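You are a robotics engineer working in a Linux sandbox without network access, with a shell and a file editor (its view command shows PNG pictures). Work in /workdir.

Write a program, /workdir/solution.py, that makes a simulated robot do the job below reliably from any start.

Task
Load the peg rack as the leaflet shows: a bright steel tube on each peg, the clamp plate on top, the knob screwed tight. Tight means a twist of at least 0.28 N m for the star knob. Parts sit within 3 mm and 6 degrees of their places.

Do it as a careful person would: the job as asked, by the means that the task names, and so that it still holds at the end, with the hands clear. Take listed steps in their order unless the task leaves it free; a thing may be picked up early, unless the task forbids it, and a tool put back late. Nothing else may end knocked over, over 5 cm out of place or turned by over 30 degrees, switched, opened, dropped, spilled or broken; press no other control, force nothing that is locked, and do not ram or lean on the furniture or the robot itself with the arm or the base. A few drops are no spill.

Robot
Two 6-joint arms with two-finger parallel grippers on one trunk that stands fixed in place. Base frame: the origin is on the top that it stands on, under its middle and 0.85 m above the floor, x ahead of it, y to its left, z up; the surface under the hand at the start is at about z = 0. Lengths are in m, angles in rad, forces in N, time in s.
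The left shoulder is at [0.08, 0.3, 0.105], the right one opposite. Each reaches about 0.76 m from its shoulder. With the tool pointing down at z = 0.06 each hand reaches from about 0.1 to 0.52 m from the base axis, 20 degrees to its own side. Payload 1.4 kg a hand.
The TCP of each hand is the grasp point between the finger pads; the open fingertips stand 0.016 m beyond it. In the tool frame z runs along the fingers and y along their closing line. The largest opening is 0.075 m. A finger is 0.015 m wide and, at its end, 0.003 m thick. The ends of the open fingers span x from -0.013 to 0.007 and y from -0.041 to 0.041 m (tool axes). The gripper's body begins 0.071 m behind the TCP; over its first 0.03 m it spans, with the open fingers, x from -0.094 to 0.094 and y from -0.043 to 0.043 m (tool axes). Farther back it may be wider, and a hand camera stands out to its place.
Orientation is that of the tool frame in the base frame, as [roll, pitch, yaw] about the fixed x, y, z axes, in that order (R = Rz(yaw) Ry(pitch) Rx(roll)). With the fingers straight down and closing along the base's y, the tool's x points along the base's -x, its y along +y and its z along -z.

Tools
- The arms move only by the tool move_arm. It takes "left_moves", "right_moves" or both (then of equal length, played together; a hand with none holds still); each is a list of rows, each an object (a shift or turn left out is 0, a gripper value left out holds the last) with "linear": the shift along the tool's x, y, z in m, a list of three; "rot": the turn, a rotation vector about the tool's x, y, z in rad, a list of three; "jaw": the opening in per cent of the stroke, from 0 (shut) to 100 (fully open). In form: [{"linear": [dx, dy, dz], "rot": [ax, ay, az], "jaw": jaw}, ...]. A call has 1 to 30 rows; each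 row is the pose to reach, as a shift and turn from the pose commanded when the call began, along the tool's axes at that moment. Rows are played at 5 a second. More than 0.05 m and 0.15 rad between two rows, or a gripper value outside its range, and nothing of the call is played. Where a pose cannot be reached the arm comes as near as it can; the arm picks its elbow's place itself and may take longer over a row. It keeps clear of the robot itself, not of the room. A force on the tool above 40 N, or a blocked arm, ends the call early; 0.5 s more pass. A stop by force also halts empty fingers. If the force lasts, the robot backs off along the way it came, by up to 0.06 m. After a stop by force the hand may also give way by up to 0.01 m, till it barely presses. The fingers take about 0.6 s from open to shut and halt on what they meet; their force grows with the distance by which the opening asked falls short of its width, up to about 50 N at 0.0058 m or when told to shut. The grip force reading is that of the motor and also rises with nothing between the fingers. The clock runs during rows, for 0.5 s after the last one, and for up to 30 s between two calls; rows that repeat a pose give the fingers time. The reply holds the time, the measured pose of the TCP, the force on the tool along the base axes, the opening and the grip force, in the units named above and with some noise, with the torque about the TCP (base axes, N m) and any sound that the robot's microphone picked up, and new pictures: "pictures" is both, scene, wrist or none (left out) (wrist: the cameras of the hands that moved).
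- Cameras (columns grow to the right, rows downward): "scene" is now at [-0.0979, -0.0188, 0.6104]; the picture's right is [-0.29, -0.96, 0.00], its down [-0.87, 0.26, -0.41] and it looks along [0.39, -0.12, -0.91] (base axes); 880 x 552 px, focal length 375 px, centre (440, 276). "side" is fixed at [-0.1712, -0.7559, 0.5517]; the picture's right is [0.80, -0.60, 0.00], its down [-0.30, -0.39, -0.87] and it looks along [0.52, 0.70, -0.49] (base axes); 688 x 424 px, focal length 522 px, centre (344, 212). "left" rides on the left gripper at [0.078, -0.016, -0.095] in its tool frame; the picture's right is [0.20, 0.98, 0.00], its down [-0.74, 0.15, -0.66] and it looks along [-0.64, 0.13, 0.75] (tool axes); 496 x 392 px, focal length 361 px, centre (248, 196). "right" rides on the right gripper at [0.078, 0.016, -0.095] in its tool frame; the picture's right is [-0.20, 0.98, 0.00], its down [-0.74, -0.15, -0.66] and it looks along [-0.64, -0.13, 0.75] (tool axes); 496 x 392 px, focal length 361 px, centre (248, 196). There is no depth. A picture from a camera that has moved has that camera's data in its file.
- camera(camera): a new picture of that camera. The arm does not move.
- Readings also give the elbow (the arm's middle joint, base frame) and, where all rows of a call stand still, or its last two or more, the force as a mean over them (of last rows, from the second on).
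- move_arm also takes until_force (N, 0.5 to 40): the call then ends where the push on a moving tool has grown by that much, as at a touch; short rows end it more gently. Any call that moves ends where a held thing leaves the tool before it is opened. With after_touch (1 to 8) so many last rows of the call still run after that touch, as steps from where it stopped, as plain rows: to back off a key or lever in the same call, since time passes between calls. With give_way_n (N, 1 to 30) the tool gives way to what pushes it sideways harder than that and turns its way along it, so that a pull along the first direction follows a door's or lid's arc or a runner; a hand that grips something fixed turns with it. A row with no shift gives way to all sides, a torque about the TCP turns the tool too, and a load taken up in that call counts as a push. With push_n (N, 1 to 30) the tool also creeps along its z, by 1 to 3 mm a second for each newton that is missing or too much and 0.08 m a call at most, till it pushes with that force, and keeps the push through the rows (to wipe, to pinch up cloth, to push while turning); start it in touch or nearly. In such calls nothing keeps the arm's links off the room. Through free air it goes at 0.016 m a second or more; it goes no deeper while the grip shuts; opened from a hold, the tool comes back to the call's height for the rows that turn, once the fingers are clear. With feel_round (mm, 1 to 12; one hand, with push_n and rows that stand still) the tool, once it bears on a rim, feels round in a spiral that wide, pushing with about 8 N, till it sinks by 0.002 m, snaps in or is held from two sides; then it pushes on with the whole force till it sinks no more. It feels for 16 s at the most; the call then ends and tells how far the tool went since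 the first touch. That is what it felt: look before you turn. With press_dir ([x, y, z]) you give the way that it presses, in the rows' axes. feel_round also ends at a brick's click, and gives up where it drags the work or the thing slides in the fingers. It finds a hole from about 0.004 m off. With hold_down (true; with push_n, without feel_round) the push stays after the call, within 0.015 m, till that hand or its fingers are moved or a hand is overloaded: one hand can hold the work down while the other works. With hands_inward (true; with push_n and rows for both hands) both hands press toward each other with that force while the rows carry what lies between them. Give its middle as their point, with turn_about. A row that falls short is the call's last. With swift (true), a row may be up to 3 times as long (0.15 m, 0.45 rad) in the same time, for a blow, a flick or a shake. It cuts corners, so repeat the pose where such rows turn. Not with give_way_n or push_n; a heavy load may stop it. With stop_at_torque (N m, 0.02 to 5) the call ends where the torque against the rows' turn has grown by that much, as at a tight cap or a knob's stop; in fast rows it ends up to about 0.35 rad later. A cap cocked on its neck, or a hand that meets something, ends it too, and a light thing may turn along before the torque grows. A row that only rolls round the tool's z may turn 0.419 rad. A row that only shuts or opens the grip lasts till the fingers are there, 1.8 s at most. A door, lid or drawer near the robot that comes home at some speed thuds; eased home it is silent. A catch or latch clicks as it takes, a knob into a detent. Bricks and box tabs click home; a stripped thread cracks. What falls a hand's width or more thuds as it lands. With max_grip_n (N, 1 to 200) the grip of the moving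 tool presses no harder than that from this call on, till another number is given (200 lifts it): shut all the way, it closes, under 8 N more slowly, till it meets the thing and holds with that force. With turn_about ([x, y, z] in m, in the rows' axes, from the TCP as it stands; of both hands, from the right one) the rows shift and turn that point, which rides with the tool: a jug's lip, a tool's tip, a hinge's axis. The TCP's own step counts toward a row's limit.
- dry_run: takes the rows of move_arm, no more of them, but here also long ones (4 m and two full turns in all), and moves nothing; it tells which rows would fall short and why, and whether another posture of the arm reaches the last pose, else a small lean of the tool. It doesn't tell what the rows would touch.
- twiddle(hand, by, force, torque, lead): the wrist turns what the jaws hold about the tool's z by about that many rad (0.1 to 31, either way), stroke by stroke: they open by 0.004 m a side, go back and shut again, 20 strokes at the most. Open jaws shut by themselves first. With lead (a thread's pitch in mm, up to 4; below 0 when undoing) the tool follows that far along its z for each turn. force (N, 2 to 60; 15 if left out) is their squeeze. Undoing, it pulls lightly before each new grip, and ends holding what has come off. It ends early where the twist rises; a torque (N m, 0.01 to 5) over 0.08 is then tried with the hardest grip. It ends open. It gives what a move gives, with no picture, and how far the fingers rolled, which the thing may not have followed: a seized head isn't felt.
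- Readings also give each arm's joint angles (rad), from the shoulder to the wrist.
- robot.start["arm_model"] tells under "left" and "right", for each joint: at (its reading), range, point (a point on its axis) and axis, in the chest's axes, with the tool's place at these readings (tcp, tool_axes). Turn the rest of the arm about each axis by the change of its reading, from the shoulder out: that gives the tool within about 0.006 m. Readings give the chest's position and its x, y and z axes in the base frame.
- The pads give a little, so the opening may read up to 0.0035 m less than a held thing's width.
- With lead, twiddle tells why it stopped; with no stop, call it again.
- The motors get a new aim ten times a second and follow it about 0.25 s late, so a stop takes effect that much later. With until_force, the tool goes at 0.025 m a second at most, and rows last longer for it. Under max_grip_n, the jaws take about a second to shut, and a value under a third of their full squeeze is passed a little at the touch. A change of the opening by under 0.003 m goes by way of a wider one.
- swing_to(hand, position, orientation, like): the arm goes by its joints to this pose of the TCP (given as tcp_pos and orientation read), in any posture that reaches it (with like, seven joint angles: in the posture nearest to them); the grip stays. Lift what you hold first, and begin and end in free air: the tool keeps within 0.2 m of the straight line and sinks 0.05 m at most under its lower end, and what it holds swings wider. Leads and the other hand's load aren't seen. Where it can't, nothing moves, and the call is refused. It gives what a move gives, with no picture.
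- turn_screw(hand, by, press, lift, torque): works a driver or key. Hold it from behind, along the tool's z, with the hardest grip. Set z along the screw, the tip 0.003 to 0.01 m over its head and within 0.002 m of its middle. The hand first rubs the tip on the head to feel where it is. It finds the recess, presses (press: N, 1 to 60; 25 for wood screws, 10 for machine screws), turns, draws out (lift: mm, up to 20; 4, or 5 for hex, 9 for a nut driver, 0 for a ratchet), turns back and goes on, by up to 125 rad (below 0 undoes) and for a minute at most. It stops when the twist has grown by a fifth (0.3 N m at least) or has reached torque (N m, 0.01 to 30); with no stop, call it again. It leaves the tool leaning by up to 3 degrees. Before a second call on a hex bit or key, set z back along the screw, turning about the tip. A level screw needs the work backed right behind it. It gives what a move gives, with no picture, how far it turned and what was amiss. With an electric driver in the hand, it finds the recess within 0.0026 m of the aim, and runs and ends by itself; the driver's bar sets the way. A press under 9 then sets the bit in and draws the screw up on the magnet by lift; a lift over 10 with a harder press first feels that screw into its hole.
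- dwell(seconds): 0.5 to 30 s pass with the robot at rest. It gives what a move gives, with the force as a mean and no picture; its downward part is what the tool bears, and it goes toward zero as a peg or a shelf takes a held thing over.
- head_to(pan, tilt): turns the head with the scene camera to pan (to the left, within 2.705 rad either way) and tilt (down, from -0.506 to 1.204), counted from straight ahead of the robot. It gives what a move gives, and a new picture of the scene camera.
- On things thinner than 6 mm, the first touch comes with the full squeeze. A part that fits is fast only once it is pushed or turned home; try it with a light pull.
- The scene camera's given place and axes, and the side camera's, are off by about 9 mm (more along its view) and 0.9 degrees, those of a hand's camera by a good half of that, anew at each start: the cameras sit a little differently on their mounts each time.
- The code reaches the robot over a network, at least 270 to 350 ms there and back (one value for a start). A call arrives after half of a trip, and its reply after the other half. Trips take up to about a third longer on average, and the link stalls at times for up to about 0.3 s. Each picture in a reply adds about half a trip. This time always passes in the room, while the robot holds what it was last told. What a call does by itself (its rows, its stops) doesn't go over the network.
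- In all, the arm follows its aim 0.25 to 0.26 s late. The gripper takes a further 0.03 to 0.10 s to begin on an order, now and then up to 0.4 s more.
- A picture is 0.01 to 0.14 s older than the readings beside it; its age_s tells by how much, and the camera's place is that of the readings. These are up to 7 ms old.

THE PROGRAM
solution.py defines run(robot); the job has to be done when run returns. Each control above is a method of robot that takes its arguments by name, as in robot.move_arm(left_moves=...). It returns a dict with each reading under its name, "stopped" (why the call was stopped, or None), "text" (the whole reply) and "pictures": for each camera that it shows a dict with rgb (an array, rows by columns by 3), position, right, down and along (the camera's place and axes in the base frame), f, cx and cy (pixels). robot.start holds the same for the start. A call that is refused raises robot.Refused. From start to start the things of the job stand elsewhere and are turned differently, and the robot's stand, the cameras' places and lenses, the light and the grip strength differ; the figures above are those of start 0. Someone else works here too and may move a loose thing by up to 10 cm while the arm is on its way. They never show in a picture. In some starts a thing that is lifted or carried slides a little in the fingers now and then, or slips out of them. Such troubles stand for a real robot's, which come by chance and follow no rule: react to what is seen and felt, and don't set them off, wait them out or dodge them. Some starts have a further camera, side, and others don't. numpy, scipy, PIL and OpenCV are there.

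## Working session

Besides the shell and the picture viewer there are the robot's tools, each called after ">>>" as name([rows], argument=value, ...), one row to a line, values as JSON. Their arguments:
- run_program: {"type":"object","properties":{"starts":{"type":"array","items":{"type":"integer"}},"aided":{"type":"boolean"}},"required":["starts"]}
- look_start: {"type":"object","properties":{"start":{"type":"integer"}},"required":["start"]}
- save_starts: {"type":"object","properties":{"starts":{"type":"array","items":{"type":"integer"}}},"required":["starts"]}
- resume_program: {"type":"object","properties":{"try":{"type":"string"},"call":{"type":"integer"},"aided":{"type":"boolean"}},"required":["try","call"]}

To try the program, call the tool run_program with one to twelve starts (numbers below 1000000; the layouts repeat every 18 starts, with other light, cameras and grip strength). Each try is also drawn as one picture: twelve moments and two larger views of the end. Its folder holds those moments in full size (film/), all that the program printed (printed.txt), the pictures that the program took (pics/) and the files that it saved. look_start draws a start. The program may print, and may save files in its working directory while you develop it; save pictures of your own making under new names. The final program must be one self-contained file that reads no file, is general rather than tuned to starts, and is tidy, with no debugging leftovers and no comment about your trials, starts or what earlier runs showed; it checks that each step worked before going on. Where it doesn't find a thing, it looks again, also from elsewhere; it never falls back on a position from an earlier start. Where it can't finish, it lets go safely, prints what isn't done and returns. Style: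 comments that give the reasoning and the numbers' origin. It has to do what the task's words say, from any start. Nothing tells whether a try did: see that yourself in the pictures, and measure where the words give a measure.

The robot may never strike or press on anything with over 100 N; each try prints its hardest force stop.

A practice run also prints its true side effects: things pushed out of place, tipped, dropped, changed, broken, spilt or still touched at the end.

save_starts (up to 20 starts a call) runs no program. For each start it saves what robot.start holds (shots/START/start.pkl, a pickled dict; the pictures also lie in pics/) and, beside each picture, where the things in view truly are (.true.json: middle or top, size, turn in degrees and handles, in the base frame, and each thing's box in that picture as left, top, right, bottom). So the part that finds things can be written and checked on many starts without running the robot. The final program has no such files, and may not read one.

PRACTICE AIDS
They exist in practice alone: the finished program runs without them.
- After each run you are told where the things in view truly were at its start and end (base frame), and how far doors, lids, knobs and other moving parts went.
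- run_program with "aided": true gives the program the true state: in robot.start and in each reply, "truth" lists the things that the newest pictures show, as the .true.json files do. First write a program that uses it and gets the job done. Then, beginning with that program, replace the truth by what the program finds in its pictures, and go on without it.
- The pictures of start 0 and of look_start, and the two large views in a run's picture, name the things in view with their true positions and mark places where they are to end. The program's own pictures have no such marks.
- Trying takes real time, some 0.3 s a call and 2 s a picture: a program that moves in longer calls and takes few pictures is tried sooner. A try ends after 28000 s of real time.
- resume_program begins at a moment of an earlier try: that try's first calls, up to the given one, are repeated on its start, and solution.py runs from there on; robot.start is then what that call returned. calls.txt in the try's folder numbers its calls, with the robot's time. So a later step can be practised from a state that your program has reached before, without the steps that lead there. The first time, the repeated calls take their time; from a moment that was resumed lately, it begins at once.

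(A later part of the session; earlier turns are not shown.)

```bash
cd /workdir; wc -l src/*.py; cat src/g_job.py
```

```text
   75 src/a_geom.py
  236 src/b_shapes.py
  210 src/c_view.py
  292 src/d_bench.py
  314 src/e_arm.py
  277 src/f_plan.py
  492 src/g_job.py
 1896 total
# ------------------------------------------------------------------------------------ the job

PLATE_FOOT = DISC_TOP + TUBE.height - 0.010   # the plugs under its pads reach 10 mm into the tubes
KNOB_FOOT = PLATE_FOOT + PLATE.height
LEAD_IN = 0.007   # the knob slides this far over the stud before its thread begins
PITCH = 0.0015
# Twists in N m, over what the wrist reads while the knob runs free. Once the knob is down they
# grow by TWIST_RATE for each radian. The task asks for 0.28, and from 0.7 on the loose rack turns.
TWIST_ENOUGH, TWIST_AIM, TWIST_RATE = 0.40, 0.52, 1.6
PATIENCE = 8   # setbacks after which the job is given up


class Job:
    def __init__(self, robot):
        self.robot, self.bench = robot, Bench()
        self.arms = [Arm(robot, "left"), Arm(robot, "right")]
        self.head_mount, self.rigour = np.eye(4), 1.0
        self.twists, self.tight = [], False

    # Looking over the bench

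    def travel(self, arm, goal, gap=None, look=False):
        arm.offset, arm.refuge = np.zeros(6), None
        path = route(self.bench, arm, goal, max(gap or 0, arm.gap))
        arm.move(path, gap, rest=2 if look else 0, look=look)

    def park(self, *arms):
        for arm in arms:
            if abs(arm.q - PARK).max() > 0.1:
                self.travel(arm, PARK)

    def make_way(self, arm):
        self.park(*(other for other in self.arms if other is not arm))

    def begin(self):
        """Raises both hands straight out of whatever they hang over, folds the arms back, and
        finds the kit."""
        for arm in self.arms:
            raised = arm.q - [0, 0.35, 0, 0.2, 0, 0]
            arm.move(np.r_[np.linspace(arm.q, raised, 7), np.linspace(raised, PARK, 16)], STROKE, look=True)
            arm.find_mount(View(arm.reply["pictures"][arm.hand]))   # against the plain ceiling
            arm.take_over()
        pan = self.robot.start["head pan, tilt"][0]
        for turned in (0, -0.4, 0.4, -0.8, 0.8):
            mount = self.bench.find_kit(self.head_view(pan + turned))
            if mount is not None:
                self.head_mount = mount
                return
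        raise Setback("the rack was not found")

    def head_view(self, pan):
        view = View(self.robot.head_to(pan=float(pan), tilt=1.05)["pictures"]["scene"])
        view.pose = view.pose @ self.head_mount
        for arm in self.arms:
            arm.mask(view)
        return view

    def survey(self):
        """Looks where the loose parts and everything else stand now. Returns the picture."""
        bench = self.bench
        self.park(*self.arms)
        view = self.head_view(np.arctan2(bench.rack.place[Y], bench.rack.place[X] + 0.15))
        robot = ~view.free
        bench.follow_rack(view)
        bench.update(bench.look_over(view, self.rigour))
        log('survey',[(t.kind.name[:2]+'L'*(not t.standing)+'!'*t.sure,t.place.round(3),round(getattr(t,'score',1),2)) for t in bench.loose])  #D
        shot('survey',view,[t.shape for t in bench.loose],[inv(view.pose)@t.T for t in bench.loose])  #D
        bench.map_clutter(view, robot)
        return view

    def scan(self, kind, overview):
        """Searches with the hand cameras for a part that the head does not see, beginning where
        the head's view is blocked."""
        bench = self.bench
        places = np.mgrid[0.1:0.47:0.04, -0.46:0.47:0.04, 0:1].reshape(3, -1).T + [0, bench.rack.place[Y], 0.02]
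        places = places[within_reach(places) & (clearances(bench, places[:, None], np.zeros(1)).min(1) > 0)]
        places = places[np.argsort(overview.shows(overview.project(places)), kind="stable")]
        while len(places) and not any(thing.kind is kind for thing in bench.loose):
            arm = min(self.arms, key=lambda arm: norm(arm.foot[:3, 3] - places[0]))
            q, places = viewpoint(bench, arm, places[0]), places[1:]
            if q is not None:
                self.calibrate(arm)
                self.travel(arm, q, STROKE, look=True)
                view = arm.view()
                near = norm(places - view.pose[:3, 3], axis=1) < 0.4
                places = places[~(near & view.shows(view.project(places)))]
                found = [thing for thing in bench.look_over(view, self.rigour) if thing.kind is kind]
                log('scan',arm.hand,len(places),[(t.place.round(3),round(t.score,2)) for t in found])  #D
                shot('scan',view,[t.shape for t in found],[inv(view.pose)@t.T for t in found])  #D
                bench.loose += [Thing(kind, thing.T, sure=True) for thing in found]

    # Looking at the rack with a hand camera

    def sight(self, arm, part=None):
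        """Fits the rack and what is on it to the arm's last picture, which calibrates the arm.

        It also measures the load in the hand, or how high the given mounted part sits. Returns
        whether all that is seen.
        """
        view, things = arm.view(), [thing for thing in [self.bench.rack] + self.bench.mounted if thing is not part]
        if arm.load and not arm.measure_load(view):
            shot('load',view,arm.load.kind.shapes[:1],[inv(arm.mount())@arm.load.T])  #D
            return False
        shapes = [thing.kind.shapes[0] for thing in things + [part or arm.load] if thing]
        prior = spread([1] * 6, 0.0005, 0.0005, 0.004, 0.01, 0.01, 0.3)

        def poses(x):
            back = inv(view.pose @ nudge(x))
            extra = [back @ part.moved(x[6:])] if part else [inv(arm.mount()) @ arm.load.T] if arm.load else []
            return [back @ thing.T for thing in things] + extra

        def fit(search):
            start = np.zeros(12)
            if search:
                slid, _ = view.slide(view.edges(shapes[:len(things)], poses(start)), 75, 3)
                start[3:5] = slid[1] / view.focal, -slid[0] / view.focal
            if part:
                guesses = [np.r_[start[:8], z, 0, 0, spin] for z, spin in product(np.arange(-4, 13, 2) * MM, part.kind.spins)]
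                start = max(guesses, key=lambda x: view.slide(view.edges(shapes[-1:], poses(x)[-1:]), 2, 2)[1] - 3 * abs(x[8]))
            prior[:6, :6] = arm.prior(arm.camera)
            x, covariance, borne, seen = view.fit(shapes, poses, prior, start, (8, 6, 4, 3, 2, 1.5, 1, 1))
            log('sight',arm.hand,'x',(x[:12 if part else 6]*1000).round(1),'n',borne.astype(int),(borne/np.maximum(seen,1)).round(2))  #D
            P=part or arm.load; shot('sight',view,shapes,poses(x),(arm.mount(),arm.gap,arm.q,things,P and P.kind.name,P and (P.T if part else arm.grasp.T),not part))  #D
            rack_share = borne[:len(things)].sum() / max(seen[:len(things)].sum(), 60)
            return x, covariance, rack_share, borne[-1] / max(seen[-1], 10)

        x, covariance, rack_share, part_share = fit(search=len(arm.viewpoints) < 3)
        if rack_share < 0.55:   # the rack may have been pushed
            arm.doubt = arm.doubt + UNCALIBRATED / 4
            x, covariance, rack_share, part_share = fit(search=True)
        if rack_share < 0.5:
            return False
        arm.learn(arm.camera, x[:6], covariance[:6, :6])
        if part and part_share > 0.45:
            part.T = part.moved(x[6:])
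        return not part or part_share > 0.45

    def view_rack(self, arm, part=None):
        """Looks at the rack from a new side. Returns whether it is seen, with the part on it."""
        q = viewpoint(self.bench, arm, self.bench.rack.place + [0, 0, 0.06 if self.bench.mounted else 0.03])
        if q is None:
            raise Setback(f"the {arm.hand} hand cannot get a view of the rack")
        self.travel(arm, q, STROKE, look=True)
        if self.sight(arm, part):
            arm.viewpoints.append(q)
            return True
        arm.failures.append(q)
        return False

    def calibrate(self, arm):
        """Three views of the rack from unlike postures tell the arm's errors apart."""
        self.make_way(arm)
        while len(arm.viewpoints) < 3:
            if not self.view_rack(arm):
                raise Setback(f"the {arm.hand} camera does not make out the rack")

    def confirm(self, arm, part):
        """Checks, if need be from other sides, that a mounted part is there. Returns how far over
        its place it sits."""
        place = part.T
        if not (self.sight(arm, part) or any(self.view_rack(arm, part) for _ in range(2))):
            self.bench.mounted.remove(part)
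            raise Setback(f"the {part.kind.name} is not seen on the rack")
        log('seated',((part.T-place)[:3,3]*1000).round(1))  #D
        excess, part.T = part.place[Z] - place[Z, 3], place
        return excess

    # Taking a part

    def find_again(self, arm, thing):
        """Measures the thing, and what stands round it, in the hand camera's picture."""
        bench, view, stood = self.bench, arm.view(), thing.standing
        for other in [bench.rack] + bench.mounted:
            view.hide(view.silhouette(other, 1))
        near = [other for other in bench.loose if norm(other.place - thing.place) < 0.08]
        thing.sure = False
        for other in sorted(near, key=lambda other: norm(other.place - view.pose[:3, 3])):
            if other is thing or view.shows(view.project(other.place[None]))[0]:
                # 36 pixels are about half a tube's width.
                candidates = bench.spot(view, other.kind, other.kind.rests, [other.place], 36, 2)
                seen = bench.pick_out(view, candidates, 1, 2, 0.6)
                log('again',other is thing,[(round(s.score,2),((s.place-other.place)*1000).round(1),s.T[:3,2].round(2)) for s in seen])  #D
                if other is thing: shot('again',view,[s.shape for s in seen],[inv(view.pose)@s.T for s in seen],(arm.mount(),arm.gap,arm.q,thing,bench.board))  #D
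                if seen and seen[0].score > 0.4:
                    other.T, other.sure = seen[0].T, True
        if not thing.sure:
            bench.blanks.append(thing)
            raise Setback(f"the {thing.kind.name} is not where it was seen")
        if thing.standing != stood:
            raise Setback(f"the {thing.kind.name} does not rest as it seemed to")

    def approach(self, plan):
        """Brings the open fingers round the plan's part. Returns the plan as it was adapted."""
        bench, arm, thing, kind = self.bench, plan.arm, plan.thing, plan.thing.kind
        self.travel(arm, plan.over_part, kind.width + 0.012, look=True)
        for looks in range(6):
            self.find_again(arm, thing)
            plan = best_plan(bench, [arm], [thing], [plan.slot], arm.q)
            if plan is None:
                raise Setback(f"the {kind.name} cannot be gripped as it lies")
            tool = plan.frame @ plan.grip
            way = change(arm.tool(), tool @ shift(z=-CLOSE))
            log('replan',plan.info,(way*1000).round())  #D
            if norm(way[:3]) > 0.035 or norm(way[3:]) > 0.25:
                self.travel(arm, plan.over_part, look=True)
                continue
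            # The fingers open as wide as keeps them clearest of both the part and its neighbours.
            gaps = kind.width + np.array([0.008, 0.012, 0.018, 0.026])
            gap = gaps[np.argmin([posture_cost(bench, arm, tool @ shift(z=[0, -0.02]), gap)[0] for gap in gaps])]
            last = looks > 0 and norm(way[:3]) < 0.005
            arm.settle(tool @ shift(z=-CLOSE), tool[:3, Z], 0.0012, 3, gap=gap, look=not last)
            if last:
                arm.refuge = tool @ shift(z=-APPROACH)
                arm.move(arm.line(tool, 0.006))
                log('at',gap,(change(tool,arm.tool())*1000).round(1))  #D
                if norm(change(tool, arm.tool())[:3]) > 0.007:
                    raise Setback(f"the fingers are held up on their way round the {kind.name}")
                return plan
        raise Setback(f"the {kind.name} does not stay where it is")

    def take(self, plan):
        """Picks the plan's part up. Returns the plan as it was adapted."""
        plan = self.approach(plan)
        arm, thing, kind = plan.arm, plan.thing, plan.thing.kind
        arm.move(gap=0, rest=2)
        log('grip',arm.gap,arm.reply[arm.hand+'_gripper_force'])  #D
        if not arm.grips(kind):
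            thing.sure = False
            raise Setback(f"the fingers missed the {kind.name}")
        # Shutting has centred the part and squared it to the fingers; it keeps its spin.
        held = inv(arm.tool()) @ plan.frame
        axis = held[:3, Z] * [1, 0, 1]
        held = nudge(np.r_[0, -held[Y, 3], 0, np.cross(held[:3, Z], axis / norm(axis))]) @ held
        held[Y, 3] = 0
        if kind is PLATE or (kind is KNOB and thing.standing):
            held = held @ inv(plan.frame) @ thing.T
        self.bench.loose.remove(thing)
        arm.load, arm.grasp, arm.source = Thing(kind, held), Thing(kind, held), arm.tool()
        arm.refuge = shift(z=LIFT) @ arm.source
        arm.move(arm.line(arm.refuge, 0.012), rest=0)
        if not arm.grips(kind):
            raise Setback(f"the {kind.name} slipped out")
        return plan

    # Putting it down

    def put(self, plan):
        """Carries the held part to the slot and lowers it there, with a few newtons at the end."""
        arm, slot, part = plan.arm, plan.slot, plan.arm.load

        def tool_at(height):
            now = inv(slot.T) @ arm.tool() @ part.T
            spin, step = np.arctan2(now[Y, X] - now[X, Y], now[X, X] + now[Y, Y]), 2 * np.pi / slot.spins
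            if slot.spins < len(SPINS):
                spin = np.round(spin / step) * step
            return shift(z=height) @ slot.T @ turn(Z, spin) @ inv(part.T)

        def height():
            return (arm.tool() @ part.T)[Z, 3] - slot.T[Z, 3]

        def look():
            if not self.sight(arm):
                raise Setback(f"the {arm.hand} camera does not make out both rack and {part.kind.name}")

        # Over the rack the part comes in above the tops of the tubes.
        self.travel(arm, arm.above(plan.over_slot, 0.035 * slot.on_rack), look=slot.on_rack)
        # If it catches, it is tried again a little to either side, first along the camera's view,
        # which is what the pictures tell least well.
        for aside in np.array([(0, 0), (0, 0), (1.5, 0), (-1.5, 0), (0, 1.5), (0, -1.5), (3, 0), (-3, 0)]) * MM:
            if slot.on_rack:
                look()
                arm.settle(tool_at(slot.entry + 0.005), PLUMB, 0.002, 2, look=True)
                look()
            top, arm.refuge = tool_at(slot.entry + (0.004 if slot.on_rack else 0.01)), tool_at(slot.hover)
            top[:2, 3] += top[:2, :2] @ aside
            arm.settle(top, PLUMB, 0.0007 if slot.on_rack else 0.003)
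            log('over',((arm.tool()-top)[:3,3]*1000).round(1))  #D
            for depth in (slot.entry - 0.012, -0.004) if slot.entry > 0.015 else (-0.004,):
                arm.move(arm.line(shift(z=depth + slot.T[Z, 3] - (top @ part.T)[Z, 3]) @ top, 0.004))
                log('down',round(depth,3),round(height(),4),((arm.tool()-top)[:3,3]*1000).round(1),arm.reply[arm.hand+'_ft_force'])  #D
                if height() > depth + 0.008:
                    break
            if not arm.grips(part.kind):
                raise Setback(f"the {part.kind.name} slipped out")
            if height() < part.kind.seated or not slot.on_rack:
                return
            self.withdraw(arm)
        raise Setback(f"the {part.kind.name} does not go on")

    def release(self, arm):
        """Lets the part go and rises from it."""
        arm.move(gap=arm.load.kind.width + 0.008, rest=3)
        arm.load = None
        self.withdraw(arm)

    def open_slots(self):
        """Where the part may go that the leaflet asks for next."""
        bench, rack = self.bench, self.bench.rack.T
        if bench.missing(TUBE):
            entry = PEG_TOP - DISC_TOP
            seats = [Thing(TUBE, rack @ shift(*peg * MM, DISC_TOP + TUBE.height / 2)) for peg in PEGS]
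            return [Slot(TUBE, seat.T, entry, entry + 0.012, tilt=0.7) for seat in seats if not among(seat, bench.mounted)]
        if bench.missing(PLATE):
            entry = STUD_TOP - PLATE_FOOT - 0.008
            return [Slot(PLATE, rack @ shift(z=PLATE_FOOT + PLATE.height / 2), entry, entry + 0.012, spins=6)]
        return [Slot(KNOB, rack @ shift(z=STUD_TOP - LEAD_IN + KNOB.height / 2), LEAD_IN, LEAD_IN + 0.008, tilt=0.1)]

    def round(self):
        """Looks over the bench and brings one part to the rack, or nearer to it."""
        bench = self.bench
        overview = self.survey()
        if not bench.missing(KNOB):
            return self.screw(self.back_to_knob())
        kind = self.open_slots()[0].kind
        self.scan(kind, overview)
        things = [thing for thing in bench.loose if thing.kind is kind]
        if not things:
            bench.blanks, self.rigour = [], 0.7
            raise Setback(f"no {kind.name} was found")
        plan = choose(bench, self.arms, things, self.open_slots())
        while len(plan.arm.viewpoints) < 3:
            self.calibrate(plan.arm)
            plan = choose(bench, self.arms, things, self.open_slots())
        arm, slot = plan.arm, plan.slot
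        log('PLAN',kind.name,arm.hand,plan.thing.place.round(3),plan.thing.T[:3,2].round(1),'->',slot.on_rack,slot.T[:3,3].round(3),slot.T[:3,2].round(1),plan.info,plan.over_part.round(2),plan.over_slot.round(2))  #D
        self.make_way(arm)
        self.put(self.take(plan))
        if not slot.on_rack:
            bench.loose.append(Thing(kind, slot.T, sure=True))
            return self.release(arm)
        bench.mounted.append(Thing(kind, slot.T))
        arm.source = None
        if kind is KNOB:
            return self.screw(arm)
        self.release(arm)
        if self.confirm(arm, bench.mounted[-1]) > 0.005:
            raise Setback(f"the {kind.name} sits too high")

    # Screwing the knob down

    def about_stud(self, angle, sink=0.0):
        """The motion that turns something clockwise about the stud and lowers it."""
        rack = self.bench.rack.T
        return rack @ shift(z=-sink) @ turn(Z, -angle) @ inv(rack)

    def stroke(self, arm):
        """Turns the gripped knob as far as the wrist can. Returns whether it has come tight.

        The robot's own stop on torque is set off by the joints' friction, so the turn is made in
        steps, each so short that it could not take the twist past TWIST_AIM.
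        """
        def excess(reading):
            return max(reading - min(np.median(self.twists), 0.25), 0)

        start, angle, strained = arm.tool(arm.aim), 0.0, 0.0
        while True:
            # After a new grip the twist is soon back where it was, so the last few steps count.
            step = (TWIST_AIM - min(max(map(excess, self.twists[-4:]), default=0), TWIST_ENOUGH)) / TWIST_RATE
            angle += step
            goal = self.about_stud(angle, PITCH * angle / (2 * np.pi)) @ start
            if np.isnan(arm.solve(goal)).any():
                return False
            arm.refuge = shift(z=0.03) @ goal
            arm.move([arm.solve(goal)])
            self.twists.append(-arm.tool()[:3, Z] @ arm.reply[arm.hand + "_ft_torque"])
            twist = excess(self.twists[-1])
            if twist > .1: st(arm,'twist %.2f'%twist)  #D
            if twist > TWIST_ENOUGH:
                return True
            strained = strained + step if twist > 0.15 else 0
            if strained > 1:
                raise Setback("the rack turns with the knob")

    def regrip(self, arm, seat):
        """Turns the open hand back round the knob as far as the wrist goes, and grips it anew.

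        The fingers are long enough to hold it at any height of its way down, so the hand always
        grips a little over its final seat.
        """
        arm.load = None
        arm.move(gap=KNOB.width + 0.016, rest=3)
        across = arm.tool()[:2, Y]
        grip = shift(*seat[:3, 3]) @ turn(Z, np.arctan2(-across[X], across[Y])) @ shift(z=0.003) @ grips(KNOB)[0]
        way_back = arm.solve(self.about_stud(-0.12 * np.arange(40)) @ grip, 0.04)
        able = np.isfinite(way_back[:, 0])
        if not able[:4].any():
            raise Setback(f"the {arm.hand} hand cannot turn round the star knob")
        first = able.argmax()
        arm.move(way_back[first:][np.logical_and.accumulate(able[first:])], rest=0)
        arm.refuge = shift(z=0.03) @ arm.tool(arm.aim)
        arm.settle(arm.tool(arm.aim), PLUMB, 0.0015, 2)
        arm.move(gap=0, rest=2)
        if not arm.grips(KNOB):
            raise Setback("the fingers missed the star knob")
        arm.load, arm.source = Thing(KNOB, inv(arm.tool()) @ seat), None

    def screw(self, arm):
        """Screws the knob down stroke by stroke. The hand holds it or is round it to begin with."""
        knob = self.bench.mounted[-1]
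        knob.T = self.bench.rack.T @ shift(z=KNOB_FOOT + KNOB.height / 2)
        for _ in range(30):   # its six turns take about ten
            if arm.load and self.stroke(arm):
                break
            self.regrip(arm, knob.T)
        else:
            raise Setback("the star knob does not come tight")
        self.release(arm)
        if self.confirm(arm, knob) > 0.004:
            raise Setback("the star knob binds before it is down")
        self.tight = True

    def back_to_knob(self):
        """Checks that the knob still sits on the stud, and brings a hand round it. Returns its arm."""
        slot = self.open_slots()[0]
        arm = min(self.arms, key=lambda arm: slot.options(self.bench, arm)[0].min())
        self.calibrate(arm)
        self.view_rack(arm)
        self.confirm(arm, self.bench.mounted[-1])
        cost, q = self.open_slots()[0].options(self.bench, arm)
        if np.isinf(cost.min()):
            raise Setback("no hand can turn the star knob")
        over = q.reshape(-1, 6)[cost.argmin()]
        self.travel(arm, arm.above(over, 0.02), KNOB.width + 0.016, look=True)
        if not self.sight(arm):
            raise Setback(f"the {arm.hand} camera does not make out the rack")
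        arm.refuge = arm.tool(arm.aim)
        arm.move(arm.line(shift(z=-slot.hover) @ arm.tool(over)))
        return arm

    # When something has gone wrong

    def withdraw(self, arm):
        """Draws a hand back from close work."""
        refuge, arm.refuge = arm.refuge, None
        if refuge is not None:
            if np.isfinite(arm.solve(refuge)).all():
                arm.move(arm.line(refuge), rest=2, look=True)
            else:
                self.rise(arm, refuge[Z, 3])

    def rise(self, arm, height):
        """Raises the tool to this height, if it is lower."""
        rise = height - arm.tool(arm.aim)[Z, 3]
        if rise > 0:
            arm.move([arm.above(arm.aim, rise * share) for share in np.linspace(0, 1, 7)[1:]], rest=2, look=True)

    def recover(self, arm):
        """Leaves the hand empty and over all parts. A part goes back to where it was taken from."""
        if arm.load and arm.source is not None:
            source = Thing(arm.load.kind, arm.source @ arm.load.T)
            if arm.grips(source.kind):
                self.withdraw(arm)
                self.travel(arm, arm.line(arm.source, start=shift(z=LIFT) @ arm.source)[0])
                arm.move(arm.line(arm.source, 0.004))
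                arm.refuge = arm.source @ shift(z=-APPROACH)
            self.bench.loose.append(source)
        arm.load = None
        arm.move(gap=max(arm.gap, TUBE.width) + 0.008, rest=4)
        self.withdraw(arm)
        self.rise(arm, 0.1)


def run(robot):
    job = Job(robot)

    def attempt(step, *arguments):
        try:
            step(*arguments)
            return True
        except (Setback, robot.Refused) as setback:
            print("Setback:", setback)
            log('SETBACK',setback)  #D
            return False

    setbacks = 0 if attempt(job.begin) else PATIENCE
    for _ in range(60):
        if job.tight or setbacks >= PATIENCE:
            break
        if not attempt(job.round):
            setbacks += 1
            for arm in job.arms:
                if abs(arm.q - PARK).max() > 0.1:
                    if arm.load is None or arm.grips(arm.load.kind):   # a slip is no fault of the posture
                        arm.failures.append(arm.aim)
                    any(attempt(job.recover, arm) for _ in range(3))
    for arm in job.arms:
        attempt(job.park, arm)
    left = [f"{job.bench.missing(kind)} {kind.name}" for kind in (TUBE, PLATE, KNOB) if job.bench.missing(kind)]
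    if job.tight:
        print("The rack is loaded and the knob is tight.")
    else:
        print("Not done: the knob is not tight." + (" Not on the rack: " + ", ".join(left) if left else ""))
```

```bash
cd /workdir; cat src/f_plan.py
```

```text
# ----------------------------------------------------------------------------------- planning

# The robot's own mast and the feet of its arms.
TRUNK = Thing(Kind("trunk", None, [(0, 0, 58, 0, 45), (0, 0, 25, 0, 700),
                                   (60, 300, 62, 0, 150), (60, -300, 62, 0, 150)]), np.eye(4))
# The robot refuses poses in which a hand comes about this near the axis of the arm's foot and of
# its upper arm (see Arm.upper_arm), as dry runs tell.
GUARD = np.array([0.075] * 2 + [0.06] * 6)
SPINS = np.arange(36) * np.pi / 18
APPROACH, CLOSE = 0.05, 0.033   # the hand looks at a part from this far back along its fingers
LIFT = 0.04


def clearances(bench, middles, radii, also=None):
    """How far sets of balls stay from the ground, from each known thing and, last, from clutter."""
    near = abs((middles[..., :2] - bench.board[:2, 3]) @ bench.board[:2, :2]) - BOARD_HALF
    board = np.maximum(near.max(-1), middles[..., Z] - BOARD_TOP)
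    gaps, things = [np.minimum(middles[..., Z], board)], [TRUNK, bench.rack] + bench.mounted + bench.loose
    for thing in things + [also] if also and also not in things else things:
        local, gap = apply(inv(thing.T), middles), np.inf
        for x, y, radius, low, high in thing.kind.bulk:
            out = np.hypot(local[..., X] - x, local[..., Y] - y) - radius
            up = abs(local[..., Z] - (low + high) / 2) - (high - low) / 2
            gap = np.minimum(gap, np.hypot(np.maximum(out, 0), np.maximum(up, 0))
                             + np.minimum(np.maximum(out, up), 0))
        gaps.append(gap)
    cells = np.moveaxis((middles - CELLS[0, 0, 0]) / CELL, -1, 0)
    gaps.append(map_coordinates(bench.distance, cells, order=1, mode="nearest"))
    return np.stack([(gap - radii).min(-1) for gap in gaps], -1)


def crowding(gaps, margin):
    """A cost that is 0 with the margin kept and 1 at a touch, and grows fast beyond."""
    return (np.maximum(1 - gaps / margin, 0) ** 2 + 200 * np.maximum(-gaps, 0)).sum(-1)


def folding(arm, q, middles, radii):
    """A cost for the hand's nearness to its own arm. That limit is vague, so the cost rises gently."""
    hand = slice(len(FOREARM_BALLS) + len(WRIST_BALLS), None)
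    gaps = norm(middles[..., hand, None, :] - arm.upper_arm(q)[..., None, :, :], axis=-1)
    return np.maximum(1 - (gaps - radii[hand, None] - GUARD).min((-1, -2)) / 0.03, 0) ** 2


def posture_cost(bench, arm, poses, gap, also=None):
    """The cost of passing through tool poses (last axis), and the joint angles for them.

    Clutter is known from one side only and so too large: it costs, but doesn't forbid. What has
    failed costs too, so that it is tried again only when there is nothing else.
    """
    q = arm.solve(poses, 0.035)
    cost = np.full(q.shape[:-2], np.inf)
    able = ~np.isnan(q).any((-1, -2))
    if able.any():
        balls = arm.balls(q[able], gap)
        gaps = clearances(bench, *balls, also).min(-2)
        room = np.minimum(q[able] - LOWEST, HIGHEST - q[able]).min(-2)
        cramped = (np.maximum(1 - room / 0.2, 0) ** 2).sum(-1) / 2 + folding(arm, q[able], *balls).max(-1)
        failed = sum(2 * np.exp(-2 * norm(q[able] - failure, axis=-1).min(-1)) for failure in arm.failures)
        cost[able] = np.where(gaps[:, :-1].min(-1) > 0, crowding(gaps, 0.012) + cramped + failed, np.inf)
    return cost, q


def load_balls(part):
    """Balls that fill a part in the hand."""
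    balls = []
    for x, y, radius, low, high in part.kind.bulk:
        size = min(radius, max((high - low) / 2, 0.012))
        ring = around(12) * (radius - size) if radius - size > 0.004 else np.zeros((1, 2))
        heights = np.linspace(low + size / 2, high - size / 2, int((high - low) / 0.02) + 1)
        balls += [(x + u, y + v, z, size * 1.1) for u, v in ring for z in heights]
    balls = np.array(balls)
    return np.c_[apply(part.T, balls[:, :3]), balls[:, 3]]


def route(bench, arm, goal, gap):
    """A smooth joint path to goal that keeps clear of everything, timed as rows.

    It is a Bezier curve whose inner points are found by sampling round the best so far.
    """
    random = np.random.default_rng(len(arm.failures))
    load = load_balls(arm.load) if arm.load else NO_BALLS

    def curves(inner, count):
        t = np.linspace(0, 1, count)[:, None]
        ends = np.broadcast_to([arm.aim, goal], inner.shape[:-2] + (2, 6))
        points = np.concatenate([ends[..., :1, :], inner, ends[..., 1:, :]], -2)
        return ([1, 4, 6, 4, 1] * t ** np.arange(5) * (1 - t) ** np.arange(4, -1, -1)) @ points

    def costs(inner):
        q = curves(inner, 28)
        middles, radii = arm.balls(q, gap, load)
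        out = links(q * [0, 1, 1, 1, 0, 0])[1][..., X, 3:] - WRIST_OUT + 0.025
        gaps = np.concatenate([out, clearances(bench, middles, radii)], -1)
        # Next to the ends the hand is among things by design; from there it must win room.
        way = norm(np.diff(middles[:, :, [5, 3, 0]], axis=1), axis=-1).max(-1)
        margin = 0.025 if len(arm.viewpoints) > 1 else 0.045
        crowd = crowding(gaps, margin) + folding(arm, q, middles, radii)
        least = gaps[:, 1:-1, :-1] - np.minimum(gaps[:, :1, :-1], 0)   # no tighter than it stands now
        return (way * (1 + 8 * (crowd[:, 1:] + crowd[:, :-1]))).sum(1), least.min((1, 2))

    straight = np.linspace(arm.aim, goal, 5)[1:4]
    inner = straight - np.linspace(0, 1.5, 7)[:, None, None] * [0, 0.35, 0, 0.2, 0, 0]   # ever higher arcs
    scatter = np.array([0.15, 0.15, 0.15, 0.2, 0.1, 0.15])
    for attempt in range(8):
        cost, least = costs(np.clip(inner, LOWEST + 0.03, HIGHEST - 0.03, out=inner))
        order = np.argsort(cost)
        best, clear = inner[order[0]], least[order[0]]
        if attempt > 1 and clear > 0.01:
            break
        leaders = inner[order[:4]]
        inner = np.r_[leaders, np.repeat(leaders, 7, 0) + scatter * 0.8 ** attempt * random.normal(size=(28, 3, 6))]
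    log('route',arm.hand,attempt,round(clear,4),round(cost.min(),2))  #D
    if clear < -0.003:
        raise Setback(f"no clear way for the {arm.hand} arm")
    path = curves(best, 80)
    # The joints trail their commands unequally, which bends the path in step with the speed. So
    # that is 0.16 m/s in the open and a quarter of it next to things, and eases in and out.
    room = clearances(bench, *arm.balls(path[1:], gap, load)).min(-1)
    way = np.r_[0, np.cumsum(stride(path, 0.032, 0.11) / np.clip(room / 0.05, 0.25, 1) + 1e-6)]
    speed = np.ones(int(way[-1]) + 4)
    speed[[0, -1]], speed[[1, -2]] = 0.3, 0.65
    marks = np.cumsum(speed) / speed.sum() * way[-1]
    return np.stack([np.interp(marks, way, joint) for joint in path.T], -1)


def viewpoint(bench, arm, target):
    """Joint angles from which the hand camera sees target from high up, unlike those before."""
    leans = turn(X, np.radians([-25, 0, 25]))[:, None] @ turn(Y, np.radians(np.arange(-45, 46, 15)))
    # The target is to lie in the upper half of the picture, clear of the fingers.
    distances = np.array([0.22, 0.26, 0.32, 0.4])
    aims = apply(arm.mount(), distances[:, None] * [0, -0.2, 1])
    poses = shift(*target) @ turn(Z, SPINS[:, None, None]) @ leans.reshape(-1, 1, 4, 4) @ DOWN @ shift(*-aims.T)
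    steep = ((poses @ arm.mount())[..., Z, 3] - target[Z]) / distances
    poses[(poses[..., Z, 3] < 0.15) | (steep < 0.5)] = np.nan
    cost, q = posture_cost(bench, arm, poses[..., None, :, :], STROKE)
    q = q[..., 0, :]
    # An arm that is not yet calibrated may be 2 cm off, so it keeps well over the stud.
    cost += 0.2 * abs(q[..., 4:]).sum(-1) + 5 * distances + 1 - steep + 40 * np.maximum(0.185 - poses[..., Z, 3], 0)
    for earlier in arm.viewpoints:
        cost += 2 * np.exp(-norm(q - earlier, axis=-1))
    if not np.isfinite(cost).any():
        return None
    return q.reshape(-1, 6)[np.nanargmin(cost)]


def grips(kind):
    """The tool's poses in a part's frame, for each tilt about the line on which the fingers close."""
    along = kind.grip - kind.slant * (1 - np.cos(kind.tilts))
    return shift(z=along) @ turn(Y, kind.tilts) @ DOWN @ shift(z=-kind.beyond)


def overhand(tools):
    """A cost for how far tools lean. The fingers are to come from above and close about level."""
    cost = 0.4 * (1 + tools[..., Z, Z]) + 3 * tools[..., Z, Y] ** 2
    return np.where((tools[..., Z, Z] < -0.5) & (abs(tools[..., Z, Y]) < 0.3), cost, np.inf)


def pick_options(bench, arm, thing):
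    """Cost, joint angles over the part, and the part's frame for each (end, tilt, spin) of a grip."""
    kind, T = thing.kind, thing.T
    if not thing.standing:   # spin 0 closes the fingers level
        T = T @ turn(Z, np.arctan2(T[Z, Y], T[Z, X]))
    lying_tube = kind is TUBE and not thing.standing
    frames = np.array([T, T @ DOWN] if lying_tube else [T])[:, None, None] @ turn(Z, SPINS)
    tools = frames @ grips(kind)[:, None]
    poses = np.stack([tools, tools @ shift(z=-APPROACH / 2), shift(z=LIFT) @ tools, tools @ shift(z=-APPROACH)], -3)
    poses[np.isinf(overhand(tools))] = np.nan
    cost, q = posture_cost(bench, arm, poses, kind.width + 0.012, thing)
    # From low down a part is measured less well, and a lying tube is hardly told from its shadow.
    glancing = np.maximum((tools @ arm.mount())[..., Z, Z] + 0.5, 0)
    return cost + overhand(tools) + (12 if lying_tube else 2) * glancing, q[..., -1, :], frames[:, 0]


class Slot:
    """Where a part is to go. Lowered from hover, it first meets something at entry (heights over T).

    It fits in so many of the SPINS, and may be brought in a grip of up to this tilt. cost is that
    of the further way from a spare place.
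    """

    def __init__(self, kind, T, entry=0.0, hover=0.04, spins=len(SPINS), tilt=np.pi, cost=0.0):
        self.kind, self.T, self.entry, self.hover = kind, T, entry, hover
        self.spins, self.tilt, self.cost = spins, tilt, cost
        self.on_rack, self.known = entry > 0, {}

    def options(self, bench, arm):
        """Cost and joint angles over the slot for each (tilt, spin) with which the part can go there."""
        if arm not in self.known:
            tilts = self.kind.tilts[:, None]
            tools = self.T @ turn(Z, SPINS) @ grips(self.kind)[:, None]
            # The knob's first stroke is to engage its thread, so there has to be room to turn.
            poses = [tools @ turn(Z, angle) for angle in (0.6, 1.2) if self.on_rack and self.kind is KNOB]
            poses = np.stack(poses + [shift(z=height) @ tools for height in (0, self.hover / 2, self.hover)], -3)
            poses[np.isinf(overhand(tools)) | (abs(tilts) > self.tilt)] = np.nan
            cost, q = posture_cost(bench, arm, poses, self.kind.width + 0.008)
            # Tilted toward its camera's side, the hand sees the rack from low down, and so less of it.
            self.known[arm] = cost + overhand(tools) + self.on_rack * np.maximum(-tilts - 0.3, 0), q[..., -1, :]
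        return self.known[arm]


class Plan:
    """The cheapest way for an arm to take a thing to a slot, if need be near given joint angles."""

    def __init__(self, arm, thing, slot, picks, places, near):
        (pick_cost, pick_q, frames), (place_cost, place_q) = picks, places
        if near is not None:
            pick_cost = pick_cost + 1.5 * abs(pick_q - near).sum(-1)
        end, tilt, spin = np.nonzero(np.isfinite(pick_cost))
        fits = (spin[:, None] - np.arange(len(SPINS))) % (len(SPINS) // slot.spins) == 0
        travel = abs(pick_q[end, tilt, spin, None] - place_q[tilt]).sum(-1)
        cost = pick_cost[end, tilt, spin, None] + place_cost[tilt] + 0.03 * travel + slot.cost
        cost[~fits | np.isnan(cost)] = np.inf
        best, last = np.unravel_index(cost.argmin(), cost.shape)
        end, tilt, spin = end[best], tilt[best], spin[best]
        self.arm, self.thing, self.slot, self.cost = arm, thing, slot, cost.min()
        self.frame, self.grip = frames[end, spin], grips(thing.kind)[tilt]
        self.over_part, self.over_slot = pick_q[end, tilt, spin], place_q[tilt, last]
        self.info = (round(float(self.cost),2),round(float(pick_cost[end,tilt,spin]),2),round(float(place_cost[tilt,last]),2),round(np.degrees(thing.kind.tilts[tilt])))  #D


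def cheapest(plans):
    return min((plan for plan in plans if plan and np.isfinite(plan.cost)), key=lambda plan: plan.cost, default=None)


def best_plan(bench, arms, things, slots, near=None):
    plans = []
    for arm, thing in product(arms, things):
        picks = pick_options(bench, arm, thing)
        if np.isfinite(picks[0]).any():
            plans += [Plan(arm, thing, slot, picks, slot.options(bench, arm), near) for slot in slots]
    return cheapest(plans)


def spare_slots(bench, arms, kind, rests, count, goals):
    """Free places on the ground near the rack, from which a part can go on to one of the goals."""
    spots = bench.rack.place + np.mgrid[-0.12:0.121:0.02, -0.3:0.301:0.02, 0:1].reshape(3, -1).T
    radius = kind.bulk[:, 2].max() if len(rests) == 1 else kind.height / 2 + 0.005
    levels = bench.level(spots[:, None, :2] + around(8) * (radius + 0.008))
    spots[:, Z] = levels[:, 0]
    room = clearances(bench, spots[:, None] + [0, 0, 0.02], np.array([radius]))[:, 1:].min(1)
    cost = np.where((np.ptp(levels, axis=1) == 0) & (room > 0.012),
                    20 * np.maximum(0.05 - room, 0) + norm(spots - bench.rack.place, axis=1), np.inf)
    slots = []
    for _ in range(count):
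        spot = spots[cost.argmin()]
        for rest in rests if np.isfinite(cost.min()) else ():
            onward = best_plan(bench, arms, [Thing(kind, shift(*spot) @ rest)], goals)
            if onward:   # the extra pick costs as much as a touch would
                slots.append(Slot(kind, onward.thing.T, cost=onward.cost + cost.min() + 1))
        cost[norm(spots - spot, axis=1) < 0.055] = np.inf
    return slots


def relay(bench, arms, thing, goals):
    """A plan that stands the thing on a spare place, on its way to one of the goals. If it lies
    too awkwardly for that, it is first laid down elsewhere."""
    kind = thing.kind
    bench.loose.remove(thing)
    upright = spare_slots(bench, arms, kind, kind.rests[:1], 10, goals)
    plan = best_plan(bench, arms, [thing], upright)
    if not thing.standing and (plan is None or plan.cost > 5):
        lying = [rest for rest in kind.rests if rest[Z, Z] < 0.9][::2]
        plan = cheapest([plan, best_plan(bench, arms, [thing], spare_slots(bench, arms, kind, lying, 6, upright))])
    bench.loose.append(thing)
    return plan


def choose(bench, arms, things, slots):
    """The plan for this round: straight to the rack, or by way of a spare place if that is easier."""
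    plan = best_plan(bench, arms, things, slots)
    if plan is None or plan.cost > 3:
        plan = cheapest([plan] + [relay(bench, arms, thing, slots) for thing in things])
    if plan is None:
        raise Setback(f"no hand can bring the {things[0].kind.name} to the rack")
    return plan
```

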